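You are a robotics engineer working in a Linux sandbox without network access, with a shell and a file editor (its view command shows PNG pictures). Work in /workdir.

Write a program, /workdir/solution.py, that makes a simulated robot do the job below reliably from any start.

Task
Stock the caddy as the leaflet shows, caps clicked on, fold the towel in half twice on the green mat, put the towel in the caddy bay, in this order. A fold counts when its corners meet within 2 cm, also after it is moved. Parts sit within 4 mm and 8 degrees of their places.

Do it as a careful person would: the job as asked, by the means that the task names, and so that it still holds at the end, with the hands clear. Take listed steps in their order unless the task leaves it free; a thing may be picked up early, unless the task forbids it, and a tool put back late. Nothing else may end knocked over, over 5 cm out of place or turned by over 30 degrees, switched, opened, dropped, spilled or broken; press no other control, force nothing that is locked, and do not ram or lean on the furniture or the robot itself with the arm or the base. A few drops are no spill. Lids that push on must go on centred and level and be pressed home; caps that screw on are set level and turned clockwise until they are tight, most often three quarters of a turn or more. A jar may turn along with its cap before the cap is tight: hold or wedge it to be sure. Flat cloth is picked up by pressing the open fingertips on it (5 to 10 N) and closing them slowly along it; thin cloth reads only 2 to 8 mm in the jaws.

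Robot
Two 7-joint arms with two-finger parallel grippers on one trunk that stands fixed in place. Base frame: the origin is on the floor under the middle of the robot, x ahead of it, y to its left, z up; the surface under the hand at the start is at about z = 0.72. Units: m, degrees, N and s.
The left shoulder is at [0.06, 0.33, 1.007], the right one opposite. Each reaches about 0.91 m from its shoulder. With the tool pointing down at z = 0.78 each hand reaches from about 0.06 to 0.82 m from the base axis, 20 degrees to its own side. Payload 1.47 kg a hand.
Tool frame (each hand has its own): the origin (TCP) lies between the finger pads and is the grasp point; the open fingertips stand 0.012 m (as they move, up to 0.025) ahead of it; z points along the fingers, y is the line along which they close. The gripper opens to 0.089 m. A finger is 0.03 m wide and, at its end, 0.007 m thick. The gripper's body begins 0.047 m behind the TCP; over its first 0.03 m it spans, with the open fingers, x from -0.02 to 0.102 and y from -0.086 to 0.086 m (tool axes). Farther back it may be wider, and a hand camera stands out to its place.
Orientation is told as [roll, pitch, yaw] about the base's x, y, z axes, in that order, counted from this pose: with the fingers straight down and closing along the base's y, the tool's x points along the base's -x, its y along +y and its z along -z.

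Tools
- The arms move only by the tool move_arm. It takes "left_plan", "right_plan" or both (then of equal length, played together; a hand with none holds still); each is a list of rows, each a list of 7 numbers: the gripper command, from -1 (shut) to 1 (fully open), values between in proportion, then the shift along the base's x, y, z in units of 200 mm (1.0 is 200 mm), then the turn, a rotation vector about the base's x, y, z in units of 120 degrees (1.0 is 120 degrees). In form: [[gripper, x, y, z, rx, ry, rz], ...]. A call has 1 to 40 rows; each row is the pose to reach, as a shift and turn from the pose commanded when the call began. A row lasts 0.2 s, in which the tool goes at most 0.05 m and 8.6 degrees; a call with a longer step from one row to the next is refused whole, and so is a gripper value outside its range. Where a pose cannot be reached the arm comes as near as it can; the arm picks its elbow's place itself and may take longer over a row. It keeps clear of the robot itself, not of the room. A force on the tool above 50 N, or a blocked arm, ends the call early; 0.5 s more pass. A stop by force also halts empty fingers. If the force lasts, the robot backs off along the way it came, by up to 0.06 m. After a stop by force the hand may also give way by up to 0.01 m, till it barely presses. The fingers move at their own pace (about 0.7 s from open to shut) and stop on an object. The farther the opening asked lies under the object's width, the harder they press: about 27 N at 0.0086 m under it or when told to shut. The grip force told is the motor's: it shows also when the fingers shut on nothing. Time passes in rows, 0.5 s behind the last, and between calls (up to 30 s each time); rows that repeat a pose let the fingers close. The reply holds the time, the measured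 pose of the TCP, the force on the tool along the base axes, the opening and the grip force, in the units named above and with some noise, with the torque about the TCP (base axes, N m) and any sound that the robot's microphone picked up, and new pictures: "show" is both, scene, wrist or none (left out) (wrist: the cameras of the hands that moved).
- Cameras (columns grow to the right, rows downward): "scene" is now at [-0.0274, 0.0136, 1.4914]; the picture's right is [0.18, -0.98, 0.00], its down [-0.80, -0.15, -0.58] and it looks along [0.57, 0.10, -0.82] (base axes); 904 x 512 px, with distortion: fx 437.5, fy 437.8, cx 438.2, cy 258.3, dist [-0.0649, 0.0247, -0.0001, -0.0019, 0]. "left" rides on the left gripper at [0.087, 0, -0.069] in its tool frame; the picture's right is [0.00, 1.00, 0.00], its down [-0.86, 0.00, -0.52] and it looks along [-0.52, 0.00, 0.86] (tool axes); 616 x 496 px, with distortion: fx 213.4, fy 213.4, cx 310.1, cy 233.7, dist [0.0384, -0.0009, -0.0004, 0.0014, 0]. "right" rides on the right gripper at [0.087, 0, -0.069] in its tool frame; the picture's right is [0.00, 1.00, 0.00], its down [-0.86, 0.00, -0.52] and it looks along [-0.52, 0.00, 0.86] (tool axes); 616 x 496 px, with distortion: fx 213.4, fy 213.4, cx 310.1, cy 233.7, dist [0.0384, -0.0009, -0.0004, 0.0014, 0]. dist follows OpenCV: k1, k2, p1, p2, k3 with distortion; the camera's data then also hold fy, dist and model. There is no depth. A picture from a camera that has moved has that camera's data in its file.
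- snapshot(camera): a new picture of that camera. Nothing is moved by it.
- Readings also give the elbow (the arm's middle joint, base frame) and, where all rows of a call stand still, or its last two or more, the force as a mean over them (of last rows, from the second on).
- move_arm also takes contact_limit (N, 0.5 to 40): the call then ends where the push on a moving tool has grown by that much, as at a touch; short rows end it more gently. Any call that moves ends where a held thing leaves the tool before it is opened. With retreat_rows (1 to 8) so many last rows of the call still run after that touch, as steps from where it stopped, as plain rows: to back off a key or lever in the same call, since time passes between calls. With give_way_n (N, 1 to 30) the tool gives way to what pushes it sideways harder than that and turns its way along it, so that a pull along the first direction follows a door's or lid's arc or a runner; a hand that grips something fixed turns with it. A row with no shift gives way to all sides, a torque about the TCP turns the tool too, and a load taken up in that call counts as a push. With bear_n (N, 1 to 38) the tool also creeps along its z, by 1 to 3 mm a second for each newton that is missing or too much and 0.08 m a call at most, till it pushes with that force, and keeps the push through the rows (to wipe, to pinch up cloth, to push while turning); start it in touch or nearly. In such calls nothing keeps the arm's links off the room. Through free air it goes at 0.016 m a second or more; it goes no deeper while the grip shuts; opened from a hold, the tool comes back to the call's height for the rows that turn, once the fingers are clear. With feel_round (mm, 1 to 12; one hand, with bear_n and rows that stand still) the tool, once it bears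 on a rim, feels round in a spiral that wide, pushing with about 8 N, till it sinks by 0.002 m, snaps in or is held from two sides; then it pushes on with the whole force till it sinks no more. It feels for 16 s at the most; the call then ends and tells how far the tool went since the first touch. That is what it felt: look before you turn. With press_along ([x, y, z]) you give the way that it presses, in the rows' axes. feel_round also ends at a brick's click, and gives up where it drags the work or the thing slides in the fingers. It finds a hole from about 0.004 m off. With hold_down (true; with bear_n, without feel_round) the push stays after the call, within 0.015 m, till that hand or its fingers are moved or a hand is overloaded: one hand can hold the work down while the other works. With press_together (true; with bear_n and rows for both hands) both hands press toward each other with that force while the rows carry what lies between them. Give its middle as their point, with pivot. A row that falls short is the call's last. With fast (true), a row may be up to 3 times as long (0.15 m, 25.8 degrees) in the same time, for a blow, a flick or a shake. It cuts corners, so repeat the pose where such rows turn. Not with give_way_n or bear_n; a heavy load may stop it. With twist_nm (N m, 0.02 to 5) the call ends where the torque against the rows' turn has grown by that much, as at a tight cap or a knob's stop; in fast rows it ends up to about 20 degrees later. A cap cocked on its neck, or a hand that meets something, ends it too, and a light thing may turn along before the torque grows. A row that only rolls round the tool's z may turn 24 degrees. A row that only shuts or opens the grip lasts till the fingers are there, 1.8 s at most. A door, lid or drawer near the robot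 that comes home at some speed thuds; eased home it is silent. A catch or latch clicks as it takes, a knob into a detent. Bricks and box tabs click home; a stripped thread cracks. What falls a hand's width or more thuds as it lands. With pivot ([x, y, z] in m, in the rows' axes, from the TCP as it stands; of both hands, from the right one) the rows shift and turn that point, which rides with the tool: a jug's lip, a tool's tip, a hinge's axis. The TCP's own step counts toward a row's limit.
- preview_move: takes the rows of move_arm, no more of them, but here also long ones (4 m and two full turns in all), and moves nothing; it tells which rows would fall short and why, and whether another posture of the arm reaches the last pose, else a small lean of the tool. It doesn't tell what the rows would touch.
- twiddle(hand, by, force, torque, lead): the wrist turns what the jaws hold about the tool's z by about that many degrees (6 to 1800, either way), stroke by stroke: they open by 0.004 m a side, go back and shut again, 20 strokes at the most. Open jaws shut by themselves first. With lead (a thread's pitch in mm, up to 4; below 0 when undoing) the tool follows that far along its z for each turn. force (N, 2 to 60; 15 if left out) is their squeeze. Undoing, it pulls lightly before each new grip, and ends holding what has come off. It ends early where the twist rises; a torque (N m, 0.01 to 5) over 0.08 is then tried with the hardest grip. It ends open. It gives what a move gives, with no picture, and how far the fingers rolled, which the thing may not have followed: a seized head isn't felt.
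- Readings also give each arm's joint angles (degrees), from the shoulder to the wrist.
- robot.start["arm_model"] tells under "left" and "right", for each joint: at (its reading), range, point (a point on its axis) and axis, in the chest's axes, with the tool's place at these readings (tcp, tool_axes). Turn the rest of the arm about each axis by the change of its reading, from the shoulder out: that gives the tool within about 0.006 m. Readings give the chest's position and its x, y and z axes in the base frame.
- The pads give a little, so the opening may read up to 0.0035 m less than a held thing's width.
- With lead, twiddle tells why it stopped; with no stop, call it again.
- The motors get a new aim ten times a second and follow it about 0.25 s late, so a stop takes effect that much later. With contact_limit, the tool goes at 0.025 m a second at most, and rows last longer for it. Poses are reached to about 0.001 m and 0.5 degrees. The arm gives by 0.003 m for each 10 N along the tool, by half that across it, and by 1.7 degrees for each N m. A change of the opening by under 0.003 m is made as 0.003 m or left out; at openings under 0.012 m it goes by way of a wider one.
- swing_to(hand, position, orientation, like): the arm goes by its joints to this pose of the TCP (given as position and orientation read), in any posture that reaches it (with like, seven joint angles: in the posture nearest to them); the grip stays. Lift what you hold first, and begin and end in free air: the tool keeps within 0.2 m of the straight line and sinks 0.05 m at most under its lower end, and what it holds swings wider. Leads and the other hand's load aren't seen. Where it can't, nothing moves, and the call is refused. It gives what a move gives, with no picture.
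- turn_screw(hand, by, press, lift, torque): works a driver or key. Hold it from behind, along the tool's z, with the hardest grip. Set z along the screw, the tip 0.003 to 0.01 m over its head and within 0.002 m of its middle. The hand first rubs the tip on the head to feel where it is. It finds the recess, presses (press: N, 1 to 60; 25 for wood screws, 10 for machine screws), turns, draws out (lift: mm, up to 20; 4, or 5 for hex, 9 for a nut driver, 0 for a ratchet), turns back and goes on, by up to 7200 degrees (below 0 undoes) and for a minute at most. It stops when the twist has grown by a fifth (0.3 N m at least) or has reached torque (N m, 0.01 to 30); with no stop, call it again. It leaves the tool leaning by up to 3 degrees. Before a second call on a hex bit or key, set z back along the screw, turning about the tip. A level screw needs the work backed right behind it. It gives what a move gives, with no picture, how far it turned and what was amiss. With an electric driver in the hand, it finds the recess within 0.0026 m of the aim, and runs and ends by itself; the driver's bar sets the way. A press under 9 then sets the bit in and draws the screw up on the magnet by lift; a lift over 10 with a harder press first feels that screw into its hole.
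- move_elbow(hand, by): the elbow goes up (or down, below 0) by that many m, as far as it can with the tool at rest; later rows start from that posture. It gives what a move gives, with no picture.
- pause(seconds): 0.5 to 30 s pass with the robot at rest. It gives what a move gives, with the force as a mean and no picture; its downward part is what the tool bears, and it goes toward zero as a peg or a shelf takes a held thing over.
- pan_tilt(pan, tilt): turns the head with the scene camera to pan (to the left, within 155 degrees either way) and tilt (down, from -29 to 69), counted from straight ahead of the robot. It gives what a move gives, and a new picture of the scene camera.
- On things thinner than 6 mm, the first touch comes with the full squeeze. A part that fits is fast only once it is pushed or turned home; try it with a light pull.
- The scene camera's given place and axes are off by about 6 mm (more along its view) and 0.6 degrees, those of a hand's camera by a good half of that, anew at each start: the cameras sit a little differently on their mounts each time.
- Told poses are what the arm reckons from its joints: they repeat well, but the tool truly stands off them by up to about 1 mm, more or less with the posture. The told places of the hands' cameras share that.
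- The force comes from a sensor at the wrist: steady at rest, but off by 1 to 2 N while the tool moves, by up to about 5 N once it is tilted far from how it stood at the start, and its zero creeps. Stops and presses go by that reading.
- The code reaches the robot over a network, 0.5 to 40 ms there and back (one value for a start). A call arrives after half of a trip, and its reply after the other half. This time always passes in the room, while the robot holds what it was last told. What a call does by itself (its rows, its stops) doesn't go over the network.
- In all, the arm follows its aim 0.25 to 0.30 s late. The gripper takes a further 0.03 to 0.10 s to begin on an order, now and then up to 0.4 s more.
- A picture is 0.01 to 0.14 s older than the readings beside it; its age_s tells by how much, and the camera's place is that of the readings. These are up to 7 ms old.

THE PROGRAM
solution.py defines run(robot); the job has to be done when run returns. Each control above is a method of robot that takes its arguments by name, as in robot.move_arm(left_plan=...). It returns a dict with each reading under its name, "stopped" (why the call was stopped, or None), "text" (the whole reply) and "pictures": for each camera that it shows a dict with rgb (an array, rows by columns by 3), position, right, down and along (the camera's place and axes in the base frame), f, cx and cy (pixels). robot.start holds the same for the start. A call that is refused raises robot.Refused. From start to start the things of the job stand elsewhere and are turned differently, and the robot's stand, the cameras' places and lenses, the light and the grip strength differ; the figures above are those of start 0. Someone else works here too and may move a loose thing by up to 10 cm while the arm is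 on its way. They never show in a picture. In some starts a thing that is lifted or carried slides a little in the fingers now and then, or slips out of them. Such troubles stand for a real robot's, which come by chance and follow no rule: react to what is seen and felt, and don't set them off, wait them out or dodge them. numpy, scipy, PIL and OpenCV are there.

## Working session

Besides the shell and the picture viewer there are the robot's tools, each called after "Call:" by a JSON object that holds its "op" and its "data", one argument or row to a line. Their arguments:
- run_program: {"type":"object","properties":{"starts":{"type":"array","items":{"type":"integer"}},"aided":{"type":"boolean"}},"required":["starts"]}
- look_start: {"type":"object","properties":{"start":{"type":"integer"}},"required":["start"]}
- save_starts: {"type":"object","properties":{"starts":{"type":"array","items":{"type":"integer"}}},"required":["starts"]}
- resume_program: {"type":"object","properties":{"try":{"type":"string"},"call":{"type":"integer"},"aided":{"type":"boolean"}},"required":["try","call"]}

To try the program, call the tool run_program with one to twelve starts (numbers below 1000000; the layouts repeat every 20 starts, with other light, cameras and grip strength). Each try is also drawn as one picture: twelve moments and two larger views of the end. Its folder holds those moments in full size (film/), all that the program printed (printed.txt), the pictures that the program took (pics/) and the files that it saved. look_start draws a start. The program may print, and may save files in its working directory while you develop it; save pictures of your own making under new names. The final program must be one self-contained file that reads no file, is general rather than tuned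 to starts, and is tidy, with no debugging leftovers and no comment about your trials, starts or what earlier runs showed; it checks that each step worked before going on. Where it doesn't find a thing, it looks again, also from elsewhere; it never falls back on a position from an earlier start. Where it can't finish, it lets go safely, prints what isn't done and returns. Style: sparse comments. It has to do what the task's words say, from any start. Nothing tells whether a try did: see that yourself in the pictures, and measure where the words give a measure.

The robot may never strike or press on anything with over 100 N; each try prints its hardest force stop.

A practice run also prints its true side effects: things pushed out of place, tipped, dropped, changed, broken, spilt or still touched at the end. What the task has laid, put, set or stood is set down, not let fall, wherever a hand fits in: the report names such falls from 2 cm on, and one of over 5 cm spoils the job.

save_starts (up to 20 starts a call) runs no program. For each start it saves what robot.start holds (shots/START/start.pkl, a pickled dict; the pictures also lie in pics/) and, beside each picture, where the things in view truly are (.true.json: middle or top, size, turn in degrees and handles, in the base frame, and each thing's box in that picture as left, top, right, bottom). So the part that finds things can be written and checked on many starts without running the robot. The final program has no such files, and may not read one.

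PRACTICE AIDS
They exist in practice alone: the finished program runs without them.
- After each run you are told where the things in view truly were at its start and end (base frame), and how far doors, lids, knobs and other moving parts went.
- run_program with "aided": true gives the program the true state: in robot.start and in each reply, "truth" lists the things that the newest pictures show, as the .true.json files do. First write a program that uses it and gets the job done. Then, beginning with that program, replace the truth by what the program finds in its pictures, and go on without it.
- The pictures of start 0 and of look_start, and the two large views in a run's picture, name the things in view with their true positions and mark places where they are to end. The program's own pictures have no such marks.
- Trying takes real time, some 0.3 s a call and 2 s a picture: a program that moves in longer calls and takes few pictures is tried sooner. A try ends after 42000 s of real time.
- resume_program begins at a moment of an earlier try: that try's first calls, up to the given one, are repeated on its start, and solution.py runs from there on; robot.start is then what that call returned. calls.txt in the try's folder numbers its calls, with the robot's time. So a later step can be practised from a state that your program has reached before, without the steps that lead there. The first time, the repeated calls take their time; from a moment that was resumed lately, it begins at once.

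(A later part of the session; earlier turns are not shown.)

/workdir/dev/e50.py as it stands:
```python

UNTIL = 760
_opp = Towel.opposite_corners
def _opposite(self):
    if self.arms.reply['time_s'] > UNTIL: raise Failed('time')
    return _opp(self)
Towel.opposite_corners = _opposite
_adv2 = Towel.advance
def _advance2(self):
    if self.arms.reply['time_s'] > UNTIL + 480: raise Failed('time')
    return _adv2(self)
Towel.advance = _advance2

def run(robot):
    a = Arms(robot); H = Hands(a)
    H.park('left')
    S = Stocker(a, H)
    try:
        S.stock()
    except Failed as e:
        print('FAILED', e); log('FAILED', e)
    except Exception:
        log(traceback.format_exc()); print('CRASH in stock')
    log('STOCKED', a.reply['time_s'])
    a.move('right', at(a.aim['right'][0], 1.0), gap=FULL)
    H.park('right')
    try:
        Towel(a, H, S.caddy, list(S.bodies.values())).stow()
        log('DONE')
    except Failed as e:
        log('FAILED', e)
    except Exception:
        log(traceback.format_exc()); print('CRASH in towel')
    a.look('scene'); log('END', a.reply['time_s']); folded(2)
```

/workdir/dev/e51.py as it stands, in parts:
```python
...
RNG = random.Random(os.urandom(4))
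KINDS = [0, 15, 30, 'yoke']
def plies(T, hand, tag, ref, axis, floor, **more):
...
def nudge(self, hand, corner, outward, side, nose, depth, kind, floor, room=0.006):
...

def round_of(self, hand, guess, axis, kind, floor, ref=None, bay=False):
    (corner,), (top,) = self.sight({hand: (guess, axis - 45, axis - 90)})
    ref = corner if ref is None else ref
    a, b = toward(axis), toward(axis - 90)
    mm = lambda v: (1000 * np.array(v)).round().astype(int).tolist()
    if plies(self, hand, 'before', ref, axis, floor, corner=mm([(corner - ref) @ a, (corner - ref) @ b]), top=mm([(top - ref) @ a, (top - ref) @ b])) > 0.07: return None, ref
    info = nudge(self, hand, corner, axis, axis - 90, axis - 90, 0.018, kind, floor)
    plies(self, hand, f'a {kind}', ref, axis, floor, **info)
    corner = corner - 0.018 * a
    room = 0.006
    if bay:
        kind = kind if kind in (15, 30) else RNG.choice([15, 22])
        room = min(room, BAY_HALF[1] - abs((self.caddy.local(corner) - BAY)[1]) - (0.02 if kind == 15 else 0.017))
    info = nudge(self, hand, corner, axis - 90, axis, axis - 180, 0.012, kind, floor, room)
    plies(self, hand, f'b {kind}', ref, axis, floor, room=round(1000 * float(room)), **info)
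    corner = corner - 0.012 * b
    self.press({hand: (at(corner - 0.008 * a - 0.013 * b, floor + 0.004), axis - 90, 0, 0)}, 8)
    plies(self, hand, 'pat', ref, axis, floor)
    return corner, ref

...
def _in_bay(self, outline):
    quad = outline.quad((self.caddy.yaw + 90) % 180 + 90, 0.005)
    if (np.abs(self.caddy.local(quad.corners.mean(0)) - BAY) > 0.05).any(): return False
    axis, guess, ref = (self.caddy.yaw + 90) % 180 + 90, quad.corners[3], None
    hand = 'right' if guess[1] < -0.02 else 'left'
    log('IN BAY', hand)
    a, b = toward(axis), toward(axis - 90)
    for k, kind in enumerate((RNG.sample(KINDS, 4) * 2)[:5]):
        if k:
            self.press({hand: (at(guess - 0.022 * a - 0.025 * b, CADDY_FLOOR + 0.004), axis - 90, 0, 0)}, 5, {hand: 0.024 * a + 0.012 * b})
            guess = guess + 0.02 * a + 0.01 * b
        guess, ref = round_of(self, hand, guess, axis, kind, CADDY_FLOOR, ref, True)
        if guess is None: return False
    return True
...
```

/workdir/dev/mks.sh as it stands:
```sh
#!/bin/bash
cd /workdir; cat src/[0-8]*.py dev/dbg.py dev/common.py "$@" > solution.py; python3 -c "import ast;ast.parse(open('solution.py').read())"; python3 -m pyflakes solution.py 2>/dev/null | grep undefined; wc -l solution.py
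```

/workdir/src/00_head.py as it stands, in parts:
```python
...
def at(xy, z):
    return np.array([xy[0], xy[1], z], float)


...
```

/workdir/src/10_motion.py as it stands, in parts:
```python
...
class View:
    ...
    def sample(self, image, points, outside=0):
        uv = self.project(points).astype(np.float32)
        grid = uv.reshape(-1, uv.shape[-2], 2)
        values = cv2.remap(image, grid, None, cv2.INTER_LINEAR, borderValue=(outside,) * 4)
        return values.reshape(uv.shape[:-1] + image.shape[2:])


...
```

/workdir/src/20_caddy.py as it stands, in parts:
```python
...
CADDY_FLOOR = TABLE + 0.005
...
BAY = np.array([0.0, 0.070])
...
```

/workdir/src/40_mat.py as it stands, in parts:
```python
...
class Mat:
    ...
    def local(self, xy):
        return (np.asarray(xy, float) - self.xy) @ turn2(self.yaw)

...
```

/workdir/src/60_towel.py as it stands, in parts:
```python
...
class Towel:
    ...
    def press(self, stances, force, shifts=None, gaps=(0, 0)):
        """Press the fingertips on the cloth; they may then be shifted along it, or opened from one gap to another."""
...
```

```bash
cd /workdir && python3 - <<'EOF'
p='dev/e51.py'; s=open(p).read()
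a=s.index("    info = nudge(self, hand, corner, axis, axis - 90"); b=s.index("    self.press({hand: (at(corner - 0.008")
s=s[:a]+"""    if bay:
        corner = corner - b * max(0, abs((self.caddy.local(corner) - BAY)[1]) - 0.089)
    info = nudge(self, hand, corner, axis, axis - 90, axis - 90, depth, kind, floor)
    plies(self, hand, f'a {kind}', ref, axis, floor, **info)
    corner = corner - depth * a
    if not bay:
        info = nudge(self, hand, corner, axis - 90, axis, axis - 180, 0.012, kind, floor)
        plies(self, hand, f'b {kind}', ref, axis, floor, **info)
        corner = corner - 0.012 * b
"""+s[b:]
s=s.replace("ref=None, bay=False):","ref=None, bay=False, depth=0.018):")
a=s.index("    for k, kind in enumerate("); b=s.index("        if guess is None: return False")
s=s[:a]+"""    for k, kind in enumerate((RNG.sample(KINDS, 4) * 2)[:6]):
        guess = guess - b * max(0, abs((self.caddy.local(guess) - BAY)[1]) - 0.089)
        if k:
            shift = -0.015 if k == 4 else 0.024
            self.press({hand: (at(guess - (0.022 if shift > 0 else 0.05) * a - 0.025 * b, CADDY_FLOOR + 0.004), axis - 90, 0, 0)}, 5, {hand: shift * a})
            guess = guess + max(0, 0.8 * shift) * a
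        guess, ref = round_of(self, hand, guess, axis, kind, CADDY_FLOOR, ref, True, 0.012 if k == 4 else 0.02)
"""+s[b:]
open(p,'w').write(s)
EOF
dev/mks.sh dev/ev.py dev/e50.py dev/e51.py; for k in 0 6; do python3 dev/mock4.py $k | tail -4; grep -E "PLY|IN BAY" tmp/mock/log.txt | tail -12 | cut -c1-220; done; python3 dev/mock2.py 3 | tail -3
```

```text
2291 solution.py
STEP 420.6999999999997 folds 2
   hang 470.4999999999998 [7, 10, 10, 11, 12, 14] z [2, 3, 3, 1] [0.003, 0.003] {'drop': 0.015}
STEP 490.1999999999997 folds 2

   PLY before    a [71, 61, 61, 71] b [292, 282, 282, 282] z [-1, 0, 0, -2] max 14 top 15 {'corner': [-2, 0], 'top': [-2, 0]}
   PLY a 0       a [71, 61, 61, 71] b [292, 282, 282, 282] z [-1, 0, 0, -2] max 14 top 15 {'z': -3.0, 'f': [0.0, 0.0], 'tilt': 0, 'in': [73, 63, 63, 73]}
   PLY pat       a [71, 61, 61, 71] b [292, 282, 282, 282] z [-1, 0, 0, -2] max 14 top 15 
   PLY before    a [71, 61, 61, 71] b [292, 282, 282, 282] z [-1, 0, 0, -2] max 14 top 15 {'corner': [-2, 0], 'top': [-5, -3]}
   PLY a 30      a [71, 61, 61, 71] b [292, 282, 282, 282] z [-1, 0, 0, -2] max 14 top 15 {'z': -3.0, 'f': [0.0, 0.0], 'tilt': 30, 'in': [74, 64, 64, 74]}
   PLY pat       a [71, 61, 61, 71] b [292, 282, 282, 282] z [-1, 0, 0, -2] max 14 top 15 
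   PLY before    a [71, 61, 61, 71] b [292, 282, 282, 282] z [-1, 0, 0, -2] max 14 top 15 {'corner': [-22, 0], 'top': [-30, -7]}
   PLY a 15      a [71, 61, 61, 71] b [292, 282, 282, 282] z [-1, 0, 0, -2] max 14 top 15 {'z': -3.0, 'f': [0.0, 0.0], 'tilt': 15, 'in': [94, 84, 84, 94]}
   PLY pat       a [71, 61, 61, 71] b [292, 282, 282, 282] z [-1, 0, 0, -2] max 14 top 15 
   PLY before    a [71, 61, 61, 71] b [292, 282, 282, 282] z [-1, 0, 0, -2] max 14 top 15 {'corner': [-15, 0], 'top': [-15, 0]}
   PLY a yoke    a [71, 61, 61, 71] b [292, 282, 282, 282] z [-1, 0, 0, -2] max 14 top 15 {'z': -3.0, 'f': [0.0, 0.0], 'tilt': 11, 'in': [87, 76, 76, 86]}
   PLY pat       a [71, 61, 61, 71] b [292, 282, 282, 282] z [-1, 0, 0, -2] max 14 top 15 
STEP 805.1000000000001 folds 2
   hang 854.9000000000003 [7, 10, 10, 11, 12, 14] z [1, 3, 3, 1] [0.003, 0.003] {'drop': 0.111}
STEP 874.6000000000006 folds 2

   PLY before    a [120, 110, 110, 120] b [509, 508, 508, 509] z [-2, 0, 0, -2] max 10 top 15 {'corner': [-2, 0], 'top': [-2, 0]}
   PLY a 30      a [120, 110, 110, 120] b [509, 508, 508, 509] z [-2, 0, 0, -2] max 10 top 15 {'z': -3.0, 'f': [0.0, 0.0], 'tilt': 12, 'in': [122, 112, 112, 122]}
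   PLY pat       a [120, 110, 110, 120] b [509, 508, 508, 509] z [-2, 0, 0, -2] max 10 top 15 
   PLY before    a [120, 110, 110, 120] b [509, 508, 508, 509] z [-2, 0, 0, -2] max 10 top 15 {'corner': [-2, 0], 'top': [-10, -7]}
   PLY a yoke    a [120, 110, 110, 120] b [509, 508, 508, 509] z [-2, 0, 0, -2] max 10 top 15 {'z': -3.0, 'f': [0.0, 0.0], 'tilt': 11, 'in': [123, 113, 113, 123]}
   PLY pat       a [120, 110, 110, 120] b [509, 508, 508, 509] z [-2, 0, 0, -2] max 10 top 15 
   PLY before    a [120, 110, 110, 120] b [509, 508, 508, 509] z [-2, 0, 0, -2] max 10 top 15 {'corner': [-22, 0], 'top': [-24, -2]}
   PLY a 15      a [120, 110, 110, 120] b [509, 508, 508, 509] z [-2, 0, 0, -2] max 10 top 15 {'z': -3.0, 'f': [0.0, 0.0], 'tilt': 8, 'in': [143, 133, 133, 143]}
   PLY pat       a [120, 110, 110, 120] b [509, 508, 508, 509] z [-2, 0, 0, -2] max 10 top 15 
   PLY before    a [120, 110, 110, 120] b [509, 508, 508, 509] z [-2, 0, 0, -2] max 10 top 15 {'corner': [-15, 0], 'top': [-18, -2]}
   PLY a 0       a [120, 110, 110, 120] b [509, 508, 508, 509] z [-2, 0, 0, -2] max 10 top 15 {'z': -3.0, 'f': [0.0, 0.0], 'tilt': 0, 'in': [136, 126, 126, 136]}
   PLY pat       a [120, 110, 110, 120] b [509, 508, 508, 509] z [-2, 0, 0, -2] max 10 top 15 
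Looking again: the fingers caught no cloth.
Looking again: the fingers caught no cloth.
Looking again: the fingers caught no cloth.
```

Call:
{"op": "run_program", "data": {
  "starts": [300,302,303,305,306,311,312,313,314,315,316,319],
  "aided": true
}}

```text
start 300: the program ran to its end; ended at 786 s after 428 calls; force stops 0; side effects: kit towel is still touched; picture: runs/051_start300/film.png
truly, at the start (base frame, m): cleaning caddy middle [0.64, -0.042, 0.738], turned -91.0 degrees; air duster can middle [0.457, 0.109, 0.8], turned -141.0 degrees; wipes pot middle [0.469, -0.127, 0.761], turned 5.0 degrees; blue spray bottle middle [0.367, 0.034, 0.772], turned 158.0 degrees; green spray bottle middle [0.481, 0.011, 0.772], turned -17.0 degrees; swab tube middle [0.387, 0.1, 0.759], turned 162.0 degrees; keyboard brush middle [0.346, -0.156, 0.76], turned -71.0 degrees; label remover bottle middle [0.323, 0.108, 0.757], turned -101.0 degrees; blue spray cap middle [0.344, -0.104, 0.733], turned 50.0 degrees; green spray cap middle [0.372, -0.278, 0.733], turned -128.0 degrees; red spray cap middle [0.436, -0.066, 0.733], turned -24.0 degrees; teal pot lid middle [0.408, -0.209, 0.728], turned 98.0 degrees; towel middle [0.52, 0.37, 0.741], its own corners [[0.562, 0.407, 0.723], [0.575, 0.302, 0.741], [0.547, 0.266, 0.723], [0.405, 0.326, 0.723]], 25% lying open; green mat top [0.56, 0.35, 0.722], turned -90.0 degrees; caddy bay top [0.64, 0.028, 0.725], turned -91.0 degrees
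truly, at the end (base frame, m): cleaning caddy middle [0.64, -0.042, 0.738], turned -90.0 degrees; air duster can middle [0.711, -0.11, 0.805], turned -142.0 degrees; wipes pot middle [0.709, -0.181, 0.766], turned 5.0 degrees; blue spray bottle middle [0.639, -0.111, 0.777], turned 159.0 degrees; green spray bottle middle [0.639, -0.182, 0.777], turned -17.0 degrees; swab tube middle [0.568, -0.099, 0.764], turned 162.0 degrees; keyboard brush middle [0.568, -0.145, 0.765], turned -71.0 degrees; label remover bottle middle [0.569, -0.191, 0.762], turned -101.0 degrees; blue spray cap middle [0.639, -0.111, 0.821], turned 4.0 degrees; green spray cap middle [0.639, -0.182, 0.821], turned -128.0 degrees; red spray cap middle [0.711, -0.11, 0.878], turned -26.0 degrees; teal pot lid middle [0.709, -0.181, 0.804], turned 97.0 degrees; towel middle [0.538, 0.374, 0.728], its own corners [[0.357, 0.252, 0.755], [0.394, 0.512, 0.723], [0.705, 0.454, 0.723], [0.688, 0.22, 0.723]], 81% lying open; caddy bay top [0.64, 0.028, 0.725], turned -90.0 degrees
Looking again: the towel slipped out.
Looking again: the towel slipped out.

start 302: the program ran to its end; ended at 796 s after 433 calls; force stops 0; side effects: kit towel is still touched; picture: runs/051_start302/film.png
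truly, at the start (base frame, m): cleaning caddy middle [0.645, -0.17, 0.738], turned -88.0 degrees; air duster can middle [0.42, 0.004, 0.8], turned -12.0 degrees; wipes pot middle [0.436, -0.22, 0.761], turned 5.0 degrees; blue spray bottle middle [0.393, -0.152, 0.772], turned -2.0 degrees; green spray bottle middle [0.479, -0.127, 0.772], turned -2.0 degrees; swab tube middle [0.351, -0.301, 0.759], turned 92.0 degrees; keyboard brush middle [0.384, -0.356, 0.76], turned -135.0 degrees; label remover bottle middle [0.39, -0.065, 0.757], turned 38.0 degrees; blue spray cap middle [0.34, -0.101, 0.733], turned 177.0 degrees; green spray cap middle [0.37, -0.242, 0.733], turned -146.0 degrees; red spray cap middle [0.327, -0.353, 0.733], turned -12.0 degrees; teal pot lid middle [0.472, -0.326, 0.728], turned -70.0 degrees; towel middle [0.505, 0.295, 0.74], its own corners [[0.535, 0.346, 0.723], [0.598, 0.261, 0.76], [0.581, 0.204, 0.723], [0.371, 0.29, 0.723]], 30% lying open; green mat top [0.56, 0.25, 0.722], turned -90.0 degrees; caddy bay top [0.643, -0.1, 0.725], turned -88.0 degrees
truly, at the end (base frame, m): cleaning caddy middle [0.645, -0.17, 0.738], turned -88.0 degrees; air duster can middle [0.72, -0.237, 0.805], turned -13.0 degrees; wipes pot middle [0.721, -0.307, 0.766], turned 4.0 degrees; blue spray bottle middle [0.647, -0.239, 0.777], turned 16.0 degrees; green spray bottle middle [0.649, -0.309, 0.777], turned -2.0 degrees; swab tube middle [0.576, -0.229, 0.764], turned 107.0 degrees; keyboard brush middle [0.578, -0.276, 0.765], turned -135.0 degrees; label remover bottle middle [0.579, -0.322, 0.762], turned 38.0 degrees; blue spray cap middle [0.647, -0.239, 0.821], turned 179.0 degrees; green spray cap middle [0.649, -0.309, 0.821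], turned -45.0 degrees; red spray cap middle [0.72, -0.237, 0.878], turned 59.0 degrees; teal pot lid middle [0.721, -0.307, 0.804], turned -69.0 degrees; towel middle [0.504, 0.294, 0.743], its own corners [[0.535, 0.346, 0.723], [0.598, 0.261, 0.76], [0.559, 0.181, 0.739], [0.368, 0.292, 0.741]], 26% lying open; green mat top [0.56, 0.25, 0.722], turned -90.0 degrees; caddy bay top [0.643, -0.1, 0.725], turned -88.0 degrees
Looking again: the blue bottle slipped out.
Looking again: the green cap slipped out.
Looking again: the green cap slipped out.
Looking again: the green cap did not go in.
Looking again: the green cap did not go in.
Looking again: the green cap did not go in.
Looking again: the green cap slipped out.
Looking again: the green cap did not go in.

start 303: the program ran to its end; ended at 1240 s after 742 calls; force stops 2, the hardest at 50 N; side effects: none; picture: runs/051_start303/film.png
truly, at the start (base frame, m): cleaning caddy middle [0.641, -0.196, 0.738], turned -93.0 degrees; air duster can middle [0.468, -0.001, 0.8], turned 73.0 degrees; wipes pot middle [0.439, -0.258, 0.761], turned 18.0 degrees; blue spray bottle middle [0.473, -0.161, 0.772], turned -34.0 degrees; green spray bottle middle [0.407, -0.075, 0.772], turned 11.0 degrees; swab tube middle [0.347, -0.109, 0.759], turned -91.0 degrees; keyboard brush middle [0.395, -0.354, 0.76], turned -154.0 degrees; label remover bottle middle [0.465, -0.101, 0.757], turned 14.0 degrees; blue spray cap middle [0.333, -0.241, 0.733], turned 173.0 degrees; green spray cap middle [0.455, -0.341, 0.733], turned 17.0 degrees; red spray cap middle [0.407, -0.164, 0.733], turned -59.0 degrees; teal pot lid middle [0.332, -0.345, 0.728], turned -174.0 degrees; towel middle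 [0.565, 0.224, 0.74], its own corners [[0.59, 0.273, 0.723], [0.652, 0.198, 0.754], [0.633, 0.128, 0.723], [0.428, 0.217, 0.723]], 29% lying open; green mat top [0.56, 0.25, 0.722], turned -90.0 degrees; caddy bay top [0.645, -0.126, 0.725], turned -93.0 degrees
truly, at the end (base frame, m): cleaning caddy middle [0.668, -0.215, 0.738], turned -107.0 degrees; air duster can middle [0.719, -0.302, 0.805], turned 60.0 degrees; wipes pot middle [0.696, -0.369, 0.766], turned 5.0 degrees; blue spray bottle middle [0.649, -0.281, 0.777], turned -47.0 degrees; green spray bottle middle [0.628, -0.349, 0.777], turned -3.0 degrees; swab tube middle [0.584, -0.25, 0.764], turned -104.0 degrees; keyboard brush middle [0.571, -0.293, 0.765], turned -168.0 degrees; label remover bottle middle [0.558, -0.338, 0.762], turned 1.0 degrees; blue spray cap middle [0.649, -0.281, 0.821], turned 164.0 degrees; green spray cap middle [0.628, -0.349, 0.821], turned 4.0 degrees; red spray cap middle [0.719, -0.302, 0.878], turned -73.0 degrees; teal pot lid middle [0.696, -0.369, 0.804], turned 142.0 degrees; towel middle [0.651, -0.126, 0.731], its own corners [[0.609, -0.035, 0.727], [0.608, -0.028, 0.726], [0.611, -0.02, 0.739], [0.607, -0.038, 0.726]], 25% lying open; green mat top [0.56, 0.25, 0.722], turned -90.0 degrees; caddy bay top [0.688, -0.148, 0.725], turned -107.0 degrees
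Looking again: the towel is not where it was.
Looking again: the fingers caught no cloth.
Looking again: a hand did not get there.
Looking again: a hand did not get there.
Looking again: the towel is not where it was.
Looking again: the towel is not where it was.
Looking again: the towel is not where it was.
Looking again: the towel is not where it was.
Looking again: the towel is not where it was.
Looking again: the towel is not where it was.
Looking again: the towel is not where it was.
Looking again: the towel is not where it was.
Looking again: the towel is not where it was.

start 305: the program ran to its end; ended at 820 s after 501 calls; force stops 0; side effects: none; picture: runs/051_start305/film.png
truly, at the start (base frame, m): cleaning caddy middle [0.7, -0.185, 0.738], turned -89.0 degrees; air duster can middle [0.458, -0.03, 0.8], turned -7.0 degrees; wipes pot middle [0.449, -0.215, 0.761], turned -173.0 degrees; blue spray bottle middle [0.54, -0.165, 0.772], turned -4.0 degrees; green spray bottle middle [0.473, -0.101, 0.772], turned 92.0 degrees; swab tube middle [0.428, -0.155, 0.759], turned -88.0 degrees; keyboard brush middle [0.49, -0.297, 0.76], turned 47.0 degrees; label remover bottle middle [0.39, -0.03, 0.757], turned 13.0 degrees; blue spray cap middle [0.523, -0.03, 0.733], turned -146.0 degrees; green spray cap middle [0.517, -0.238, 0.733], turned 106.0 degrees; red spray cap middle [0.408, -0.314, 0.733], turned -41.0 degrees; teal pot lid middle [0.49, -0.371, 0.728], turned 178.0 degrees; towel middle [0.615, 0.231, 0.74], its own corners [[0.645, 0.286, 0.723], [0.687, 0.172, 0.748], [0.696, 0.148, 0.723], [0.453, 0.239, 0.723]], 32% lying open; green mat top [0.61, 0.25, 0.722], turned -90.0 degrees; caddy bay top [0.699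, -0.115, 0.725], turned -89.0 degrees
truly, at the end (base frame, m): cleaning caddy middle [0.703, -0.183, 0.738], turned -90.0 degrees; air duster can middle [0.776, -0.252, 0.805], turned -8.0 degrees; wipes pot middle [0.774, -0.323, 0.766], turned -174.0 degrees; blue spray bottle middle [0.704, -0.253, 0.777], turned -5.0 degrees; green spray bottle middle [0.703, -0.323, 0.777], turned 91.0 degrees; swab tube middle [0.634, -0.241, 0.764], turned -89.0 degrees; keyboard brush middle [0.632, -0.287, 0.765], turned 46.0 degrees; label remover bottle middle [0.632, -0.333, 0.762], turned 12.0 degrees; blue spray cap middle [0.704, -0.253, 0.821], turned -153.0 degrees; green spray cap middle [0.703, -0.323, 0.821], turned 74.0 degrees; red spray cap middle [0.776, -0.252, 0.878], turned -72.0 degrees; teal pot lid middle [0.774, -0.323, 0.804], turned 176.0 degrees; towel middle [0.683, -0.102, 0.733], its own corners [[0.603, -0.027, 0.743], [0.627, -0.037, 0.726], [0.629, -0.015, 0.726], [0.616, -0.035, 0.726]], 26% lying open; green mat top [0.61, 0.25, 0.722], turned -90.0 degrees; caddy bay top [0.704, -0.113, 0.725], turned -90.0 degrees

start 306: the program ran to its end; ended at 761 s after 420 calls; force stops 0; side effects: kit towel is still touched; picture: runs/051_start306/film.png
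truly, at the start (base frame, m): cleaning caddy middle [0.735, -0.253, 0.738], turned -86.0 degrees; air duster can middle [0.465, -0.091, 0.8], turned 73.0 degrees; wipes pot middle [0.559, -0.374, 0.761], turned -7.0 degrees; blue spray bottle middle [0.554, -0.262, 0.772], turned -156.0 degrees; green spray bottle middle [0.55, -0.121, 0.772], turned -168.0 degrees; swab tube middle [0.481, -0.355, 0.759], turned -14.0 degrees; keyboard brush middle [0.423, -0.186, 0.76], turned -38.0 degrees; label remover bottle middle [0.487, -0.176, 0.757], turned -178.0 degrees; blue spray cap middle [0.555, -0.185, 0.733], turned 131.0 degrees; green spray cap middle [0.489, -0.267, 0.733], turned -48.0 degrees; red spray cap middle [0.446, -0.414, 0.733], turned -52.0 degrees; teal pot lid middle [0.557, -0.458, 0.728], turned -10.0 degrees; towel middle [0.63, 0.098, 0.74], its own corners [[0.65, 0.141, 0.723], [0.716, 0.068, 0.752], [0.704, 0.002, 0.723], [0.507, 0.107, 0.723]], 29% lying open; caddy bay top [0.729, -0.184, 0.725], turned -86.0 degrees
truly, at the end (base frame, m): cleaning caddy middle [0.735, -0.253, 0.738], turned -86.0 degrees; air duster can middle [0.811, -0.316, 0.805], turned 73.0 degrees; wipes pot middle [0.816, -0.387, 0.766], turned -7.0 degrees; blue spray bottle middle [0.74, -0.322, 0.777], turned -156.0 degrees; green spray bottle middle [0.746, -0.392, 0.777], turned -168.0 degrees; swab tube middle [0.669, -0.314, 0.764], turned -14.0 degrees; keyboard brush middle [0.672, -0.362, 0.765], turned -38.0 degrees; label remover bottle middle [0.676, -0.407, 0.762], turned -178.0 degrees; blue spray cap middle [0.74, -0.322, 0.821], turned 128.0 degrees; green spray cap middle [0.746, -0.392, 0.821], turned -48.0 degrees; red spray cap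 middle [0.811, -0.316, 0.878], turned -53.0 degrees; teal pot lid middle [0.816, -0.387, 0.804], turned -10.0 degrees; towel middle [0.604, 0.134, 0.728], its own corners [[0.724, -0.057, 0.723], [0.762, 0.212, 0.737], [0.495, 0.313, 0.761], [0.432, 0.092, 0.724]], 77% lying open; green mat top [0.66, 0.15, 0.722], turned -90.0 degrees; caddy bay top [0.729, -0.184, 0.725], turned -86.0 degrees

start 311: the program ran to its end; ended at 876 s after 475 calls; force stops 0; side effects: kit towel is still touched; picture: runs/051_start311/film.png
truly, at the start (base frame, m): cleaning caddy middle [0.648, -0.208, 0.738], turned -92.0 degrees; air duster can middle [0.444, -0.073, 0.8], turned 5.0 degrees; wipes pot middle [0.465, -0.314, 0.761], turned 143.0 degrees; blue spray bottle middle [0.389, -0.174, 0.772], turned 22.0 degrees; green spray bottle middle [0.466, -0.202, 0.772], turned -15.0 degrees; swab tube middle [0.411, -0.233, 0.759], turned -4.0 degrees; keyboard brush middle [0.387, -0.323, 0.76], turned -53.0 degrees; label remover bottle middle [0.459, -0.138, 0.757], turned -73.0 degrees; blue spray cap middle [0.348, -0.09, 0.733], turned 55.0 degrees; green spray cap middle [0.335, -0.405, 0.733], turned -4.0 degrees; red spray cap middle [0.347, -0.239, 0.733], turned 142.0 degrees; teal pot lid middle [0.43, -0.395, 0.728], turned 97.0 degrees; towel middle [0.527, 0.119, 0.74], its own corners [[0.548, 0.159, 0.723], [0.592, 0.056, 0.742], [0.606, 0.028, 0.729], [0.427, 0.14, 0.723]], 27% lying open; green mat top [0.56, 0.2, 0.722], turned -90.0 degrees; caddy bay top [0.65, -0.138, 0.725], turned -92.0 degrees
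truly, at the end (base frame, m): cleaning caddy middle [0.648, -0.208, 0.738], turned -92.0 degrees; air duster can middle [0.718, -0.278, 0.805], turned 4.0 degrees; wipes pot middle [0.714, -0.349, 0.766], turned 143.0 degrees; blue spray bottle middle [0.645, -0.276, 0.777], turned 22.0 degrees; green spray bottle middle [0.644, -0.347, 0.777], turned -15.0 degrees; swab tube middle [0.575, -0.263, 0.764], turned -5.0 degrees; keyboard brush middle [0.574, -0.309, 0.765], turned -53.0 degrees; label remover bottle middle [0.574, -0.354, 0.762], turned -73.0 degrees; blue spray cap middle [0.645, -0.276, 0.821], turned 57.0 degrees; green spray cap middle [0.644, -0.347, 0.821], turned -3.0 degrees; red spray cap middle [0.718, -0.278, 0.878], turned 63.0 degrees; teal pot lid middle [0.714, -0.349, 0.804], turned 82.0 degrees; towel middle [0.524, 0.228, 0.729], its own corners [[0.653, 0.269, 0.723], [0.655, 0.061, 0.737], [0.327, 0.146, 0.764], [0.402, 0.386, 0.727]], 74% lying open; green mat top [0.56, 0.2, 0.722], turned -90.0 degrees; caddy bay top [0.65, -0.138, 0.725], turned -92.0 degrees
Looking again: the can slipped out.
Looking again: the can slipped out.

start 312: the program ran to its end; ended at 1134 s after 731 calls; force stops 3, the hardest at 50 N; side effects: none; picture: runs/051_start312/film.png
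truly, at the start (base frame, m): cleaning caddy middle [0.65, -0.2, 0.738], turned -85.0 degrees; air duster can middle [0.464, -0.005, 0.8], turned -154.0 degrees; wipes pot middle [0.425, -0.223, 0.761], turned -12.0 degrees; blue spray bottle middle [0.443, -0.156, 0.772], turned -9.0 degrees; green spray bottle middle [0.48, -0.083, 0.772], turned -9.0 degrees; swab tube middle [0.375, -0.118, 0.759], turned -109.0 degrees; keyboard brush middle [0.33, -0.292, 0.76], turned 82.0 degrees; label remover bottle middle [0.333, 0.013, 0.757], turned -9.0 degrees; blue spray cap middle [0.346, -0.228, 0.733], turned -134.0 degrees; green spray cap middle [0.454, -0.383, 0.733], turned -100.0 degrees; red spray cap middle [0.364, -0.357, 0.733], turned 141.0 degrees; teal pot lid middle [0.44, -0.325, 0.728], turned -91.0 degrees; towel middle [0.57, 0.203, 0.74], its own corners [[0.581, 0.252, 0.723], [0.667, 0.16, 0.742], [0.664, 0.137, 0.735], [0.424, 0.193, 0.723]], 31% lying open; green mat top [0.56, 0.25, 0.722], turned -90.0 degrees; caddy bay top [0.644, -0.13, 0.725], turned -85.0 degrees
truly, at the end (base frame, m): cleaning caddy middle [0.713, -0.194, 0.738], turned -109.0 degrees; air duster can middle [0.759, -0.283, 0.805], turned -178.0 degrees; wipes pot middle [0.735, -0.349, 0.766], turned -35.0 degrees; blue spray bottle middle [0.691, -0.26, 0.777], turned -34.0 degrees; green spray bottle middle [0.668, -0.326, 0.777], turned -33.0 degrees; swab tube middle [0.627, -0.225, 0.764], turned -133.0 degrees; keyboard brush middle [0.612, -0.269, 0.765], turned 60.0 degrees; label remover bottle middle [0.597, -0.312, 0.762], turned -31.0 degrees; blue spray cap middle [0.691, -0.26, 0.821], turned -161.0 degrees; green spray cap middle [0.668, -0.326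, 0.821], turned -125.0 degrees; red spray cap middle [0.759, -0.283, 0.878], turned 58.0 degrees; teal pot lid middle [0.735, -0.349, 0.804], turned -129.0 degrees; towel middle [0.688, -0.115, 0.734], its own corners [[0.662, -0.02, 0.727], [0.666, -0.054, 0.726], [0.651, -0.036, 0.726], [0.663, -0.03, 0.726]], 23% lying open; green mat top [0.56, 0.25, 0.722], turned -90.0 degrees; caddy bay top [0.736, -0.128, 0.725], turned -109.0 degrees
Looking again: the fingers did not get all layers.
Looking again: a hand did not get there.
Looking again: a hand did not get there.

start 313: the program ran to its end; ended at 790 s after 426 calls; force stops 0; side effects: kit towel is still touched; picture: runs/051_start313/film.png
truly, at the start (base frame, m): cleaning caddy middle [0.634, -0.146, 0.738], turned -94.0 degrees; air duster can middle [0.444, -0.011, 0.8], turned 3.0 degrees; wipes pot middle [0.362, -0.263, 0.761], turned 24.0 degrees; blue spray bottle middle [0.445, -0.165, 0.772], turned -106.0 degrees; green spray bottle middle [0.421, -0.078, 0.772], turned 6.0 degrees; swab tube middle [0.353, -0.198, 0.759], turned -89.0 degrees; keyboard brush middle [0.333, -0.377, 0.76], turned -17.0 degrees; label remover bottle middle [0.372, -0.145, 0.757], turned -133.0 degrees; blue spray cap middle [0.329, -0.051, 0.733], turned 127.0 degrees; green spray cap middle [0.431, -0.305, 0.733], turned 142.0 degrees; red spray cap middle [0.623, -0.375, 0.733], turned 69.0 degrees; teal pot lid middle [0.442, -0.37, 0.728], turned -8.0 degrees; towel middle [0.499, 0.234, 0.74], its own corners [[0.534, 0.28, 0.723], [0.575, 0.186, 0.735], [0.515, 0.141, 0.723], [0.366, 0.26, 0.723]], 30% lying open; green mat top [0.56, 0.25, 0.722], turned -90.0 degrees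; caddy bay top [0.639, -0.076, 0.725], turned -94.0 degrees
truly, at the end (base frame, m): cleaning caddy middle [0.634, -0.146, 0.738], turned -94.0 degrees; air duster can middle [0.701, -0.219, 0.805], turned 4.0 degrees; wipes pot middle [0.694, -0.29, 0.766], turned -6.0 degrees; blue spray bottle middle [0.629, -0.214, 0.777], turned -106.0 degrees; green spray bottle middle [0.624, -0.284, 0.777], turned 6.0 degrees; swab tube middle [0.559, -0.198, 0.764], turned -89.0 degrees; keyboard brush middle [0.555, -0.243, 0.765], turned -17.0 degrees; label remover bottle middle [0.552, -0.289, 0.762], turned -148.0 degrees; blue spray cap middle [0.629, -0.214, 0.821], turned 126.0 degrees; green spray cap middle [0.624, -0.284, 0.821], turned 144.0 degrees; red spray cap middle [0.701, -0.219, 0.878], turned 68.0 degrees; teal pot lid middle [0.694, -0.29, 0.804], turned -8.0 degrees; towel middle [0.453, 0.212, 0.728], its own corners [[0.605, 0.034, 0.735], [0.353, 0.145, 0.723], [0.403, 0.427, 0.743], [0.311, 0.176, 0.729]], 49% lying open; green mat top [0.56, 0.25, 0.722], turned -90.0 degrees; caddy bay top [0.639, -0.076, 0.725], turned -94.0 degrees
Looking again: the towel is not where it was.

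start 314: the program ran to its end; ended at 1124 s after 674 calls; force stops 0; side effects: none; picture: runs/051_start314/film.png
truly, at the start (base frame, m): cleaning caddy middle [0.702, -0.304, 0.738], turned -87.0 degrees; air duster can middle [0.508, -0.107, 0.8], turned -18.0 degrees; wipes pot middle [0.464, -0.347, 0.761], turned -8.0 degrees; blue spray bottle middle [0.478, -0.254, 0.772], turned 46.0 degrees; green spray bottle middle [0.525, -0.189, 0.772], turned -12.0 degrees; swab tube middle [0.405, -0.098, 0.759], turned -36.0 degrees; keyboard brush middle [0.404, -0.481, 0.76], turned -95.0 degrees; label remover bottle middle [0.387, -0.222, 0.757], turned -91.0 degrees; blue spray cap middle [0.468, -0.181, 0.733], turned -152.0 degrees; green spray cap middle [0.395, -0.277, 0.733], turned -98.0 degrees; red spray cap middle [0.391, -0.342, 0.733], turned 101.0 degrees; teal pot lid middle [0.489, -0.443, 0.728], turned -171.0 degrees; towel middle [0.568, 0.113, 0.741], its own corners [[0.582, 0.162, 0.723], [0.657, 0.074, 0.753], [0.656, 0.046, 0.723], [0.425, 0.087, 0.723]], 29% lying open; caddy bay top [0.698, -0.234, 0.725], turned -87.0 degrees
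truly, at the end (base frame, m): cleaning caddy middle [0.729, -0.318, 0.738], turned -100.0 degrees; air duster can middle [0.789, -0.398, 0.805], turned -31.0 degrees; wipes pot middle [0.777, -0.468, 0.766], turned -21.0 degrees; blue spray bottle middle [0.718, -0.386, 0.777], turned 33.0 degrees; green spray bottle middle [0.706, -0.455, 0.777], turned -25.0 degrees; swab tube middle [0.649, -0.362, 0.764], turned -48.0 degrees; keyboard brush middle [0.641, -0.407, 0.765], turned -108.0 degrees; label remover bottle middle [0.634, -0.453, 0.762], turned -103.0 degrees; blue spray cap middle [0.718, -0.386, 0.821], turned -161.0 degrees; green spray cap middle [0.706, -0.455, 0.821], turned 179.0 degrees; red spray cap middle [0.789, -0.398, 0.878], turned 43.0 degrees; teal pot lid middle [0.777, -0.468, 0.804], turned 176.0 degrees; towel middle [0.698, -0.237, 0.731], its own corners [[0.652, -0.147, 0.726], [0.647, -0.144, 0.729], [0.652, -0.132, 0.737], [0.652, -0.164, 0.726]], 25% lying open; green mat top [0.61, 0.15, 0.722], turned -90.0 degrees; caddy bay top [0.741, -0.249, 0.725], turned -100.0 degrees
Looking again: the green cap slipped out.
Looking again: the towel was moved.

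start 315: the program ran to its end; ended at 902 s after 545 calls; force stops 0; side effects: none; picture: runs/051_start315/film.png
truly, at the start (base frame, m): cleaning caddy middle [0.652, -0.126, 0.738], turned -92.0 degrees; air duster can middle [0.465, -0.022, 0.8], turned -8.0 degrees; wipes pot middle [0.413, -0.218, 0.761], turned 5.0 degrees; blue spray bottle middle [0.478, -0.119, 0.772], turned -7.0 degrees; green spray bottle middle [0.485, 0.048, 0.772], turned 103.0 degrees; swab tube middle [0.422, -0.13, 0.759], turned -150.0 degrees; keyboard brush middle [0.372, 0.018, 0.76], turned -93.0 degrees; label remover bottle middle [0.386, -0.075, 0.757], turned -169.0 degrees; blue spray cap middle [0.335, -0.034, 0.733], turned 3.0 degrees; green spray cap middle [0.365, -0.155, 0.733], turned -125.0 degrees; red spray cap middle [0.341, -0.326, 0.733], turned -68.0 degrees; teal pot lid middle [0.42, -0.298, 0.728], turned 41.0 degrees; towel middle [0.565, 0.335, 0.741], its own corners [[0.599, 0.368, 0.723], [0.631, 0.27, 0.746], [0.583, 0.212, 0.723], [0.521, 0.313, 0.761]], 25% lying open; green mat top [0.56, 0.3, 0.722], turned -90.0 degrees; caddy bay top [0.655, -0.056, 0.725], turned -92.0 degrees
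truly, at the end (base frame, m): cleaning caddy middle [0.653, -0.126, 0.738], turned -93.0 degrees; air duster can middle [0.721, -0.198, 0.805], turned -9.0 degrees; wipes pot middle [0.717, -0.27, 0.766], turned 4.0 degrees; blue spray bottle middle [0.65, -0.195, 0.777], turned -7.0 degrees; green spray bottle middle [0.646, -0.265, 0.777], turned 102.0 degrees; swab tube middle [0.58, -0.18, 0.764], turned -150.0 degrees; keyboard brush middle [0.577, -0.226, 0.765], turned -93.0 degrees; label remover bottle middle [0.576, -0.272, 0.762], turned -169.0 degrees; blue spray cap middle [0.65, -0.195, 0.821], turned 2.0 degrees; green spray cap middle [0.646, -0.265, 0.821], turned -126.0 degrees; red spray cap middle [0.721, -0.198, 0.878], turned -68.0 degrees; teal pot lid middle [0.717, -0.27, 0.804], turned 40.0 degrees; towel middle [0.655, -0.054, 0.733], its own corners [[0.594, 0.037, 0.728], [0.607, 0.037, 0.727], [0.608, 0.035, 0.726], [0.604, 0.044, 0.73]], 25% lying open; green mat top [0.56, 0.3, 0.722], turned -90.0 degrees; caddy bay top [0.656, -0.056, 0.725], turned -93.0 degrees
Looking again: the green cap is not where it was.

start 316: the program ran to its end; ended at 775 s after 419 calls; force stops 0; side effects: kit towel is still touched; picture: runs/051_start316/film.png
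truly, at the start (base frame, m): cleaning caddy middle [0.655, -0.183, 0.738], turned -89.0 degrees; air duster can middle [0.473, -0.005, 0.8], turned -114.0 degrees; wipes pot middle [0.481, -0.254, 0.761], turned 14.0 degrees; blue spray bottle middle [0.495, -0.162, 0.772], turned -4.0 degrees; green spray bottle middle [0.496, -0.101, 0.772], turned 2.0 degrees; swab tube middle [0.378, -0.283, 0.759], turned -52.0 degrees; keyboard brush middle [0.435, -0.137, 0.76], turned -14.0 degrees; label remover bottle middle [0.398, -0.062, 0.757], turned 54.0 degrees; blue spray cap middle [0.331, -0.064, 0.733], turned 138.0 degrees; green spray cap middle [0.4, -0.197, 0.733], turned -119.0 degrees; red spray cap middle [0.346, -0.354, 0.733], turned -4.0 degrees; teal pot lid middle [0.475, -0.349, 0.728], turned 23.0 degrees; towel middle [0.546, 0.236, 0.741], its own corners [[0.585, 0.266, 0.723], [0.586, 0.156, 0.735], [0.564, 0.111, 0.723], [0.458, 0.296, 0.723]], 30% lying open; green mat top [0.56, 0.25, 0.722], turned -90.0 degrees; caddy bay top [0.653, -0.113, 0.725], turned -89.0 degrees
truly, at the end (base frame, m): cleaning caddy middle [0.655, -0.184, 0.738], turned -89.0 degrees; air duster can middle [0.729, -0.251, 0.805], turned -115.0 degrees; wipes pot middle [0.728, -0.322, 0.766], turned 14.0 degrees; blue spray bottle middle [0.657, -0.253, 0.777], turned -4.0 degrees; green spray bottle middle [0.658, -0.323, 0.777], turned -43.0 degrees; swab tube middle [0.586, -0.241, 0.764], turned -51.0 degrees; keyboard brush middle [0.587, -0.289, 0.765], turned -13.0 degrees; label remover bottle middle [0.588, -0.334, 0.762], turned 54.0 degrees; blue spray cap middle [0.657, -0.253, 0.821], turned 138.0 degrees; green spray cap middle [0.658,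 -0.323, 0.821], turned -118.0 degrees; red spray cap middle [0.729, -0.251, 0.878], turned -79.0 degrees; teal pot lid middle [0.728, -0.322, 0.804], turned 23.0 degrees; towel middle [0.439, 0.216, 0.73], its own corners [[0.592, 0.046, 0.744], [0.362, 0.153, 0.723], [0.413, 0.422, 0.749], [0.34, 0.194, 0.723]], 42% lying open; green mat top [0.56, 0.25, 0.722], turned -90.0 degrees; caddy bay top [0.653, -0.114, 0.725], turned -89.0 degrees
Looking again: the towel is not where it was.

start 319: the program ran to its end; ended at 836 s after 521 calls; force stops 0; side effects: none; picture: runs/051_start319/film.png
truly, at the start (base frame, m): cleaning caddy middle [0.647, -0.253, 0.738], turned -89.0 degrees; air duster can middle [0.46, -0.055, 0.8], turned 56.0 degrees; wipes pot middle [0.337, -0.151, 0.761], turned 153.0 degrees; blue spray bottle middle [0.489, -0.211, 0.772], turned -110.0 degrees; green spray bottle middle [0.476, -0.145, 0.772], turned 121.0 degrees; swab tube middle [0.316, -0.037, 0.759], turned -100.0 degrees; keyboard brush middle [0.461, -0.277, 0.76], turned 74.0 degrees; label remover bottle middle [0.387, -0.038, 0.757], turned -179.0 degrees; blue spray cap middle [0.413, -0.213, 0.733], turned 82.0 degrees; green spray cap middle [0.386, -0.329, 0.733], turned -17.0 degrees; red spray cap middle [0.36, -0.228, 0.733], turned 87.0 degrees; teal pot lid middle [0.435, -0.399, 0.728], turned -18.0 degrees; towel middle [0.548, 0.145, 0.741], its own corners [[0.59, 0.175, 0.723], [0.579, 0.069, 0.739], [0.569, 0.044, 0.723], [0.427, 0.208, 0.723]], 29% lying open; green mat top [0.56, 0.2, 0.722], turned -90.0 degrees; caddy bay top [0.646, -0.183, 0.725], turned -89.0 degrees
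truly, at the end (base frame, m): cleaning caddy middle [0.677, -0.26, 0.738], turned -102.0 degrees; air duster can middle [0.734, -0.343, 0.805], turned 41.0 degrees; wipes pot middle [0.718, -0.411, 0.766], turned 140.0 degrees; blue spray bottle middle [0.663, -0.328, 0.777], turned -123.0 degrees; green spray bottle middle [0.649, -0.397, 0.777], turned 78.0 degrees; swab tube middle [0.596, -0.303, 0.764], turned -112.0 degrees; keyboard brush middle [0.586, -0.347, 0.765], turned 63.0 degrees; label remover bottle middle [0.578, -0.393, 0.762], turned 168.0 degrees; blue spray cap middle [0.663, -0.328, 0.821], turned 71.0 degrees; green spray cap middle [0.649, -0.397, 0.821], turned -33.0 degrees; red spray cap middle [0.734, -0.343, 0.878], turned 88.0 degrees; teal pot lid middle [0.718, -0.411, 0.804], turned -31.0 degrees; towel middle [0.647, -0.175, 0.732], its own corners [[0.601, -0.084, 0.756], [0.598, -0.098, 0.726], [0.605, -0.09, 0.73], [0.599, -0.099, 0.753]], 24% lying open; green mat top [0.56, 0.2, 0.722], turned -90.0 degrees; caddy bay top [0.691, -0.192, 0.725], turned -102.0 degrees
Looking again: the can slipped out.
```

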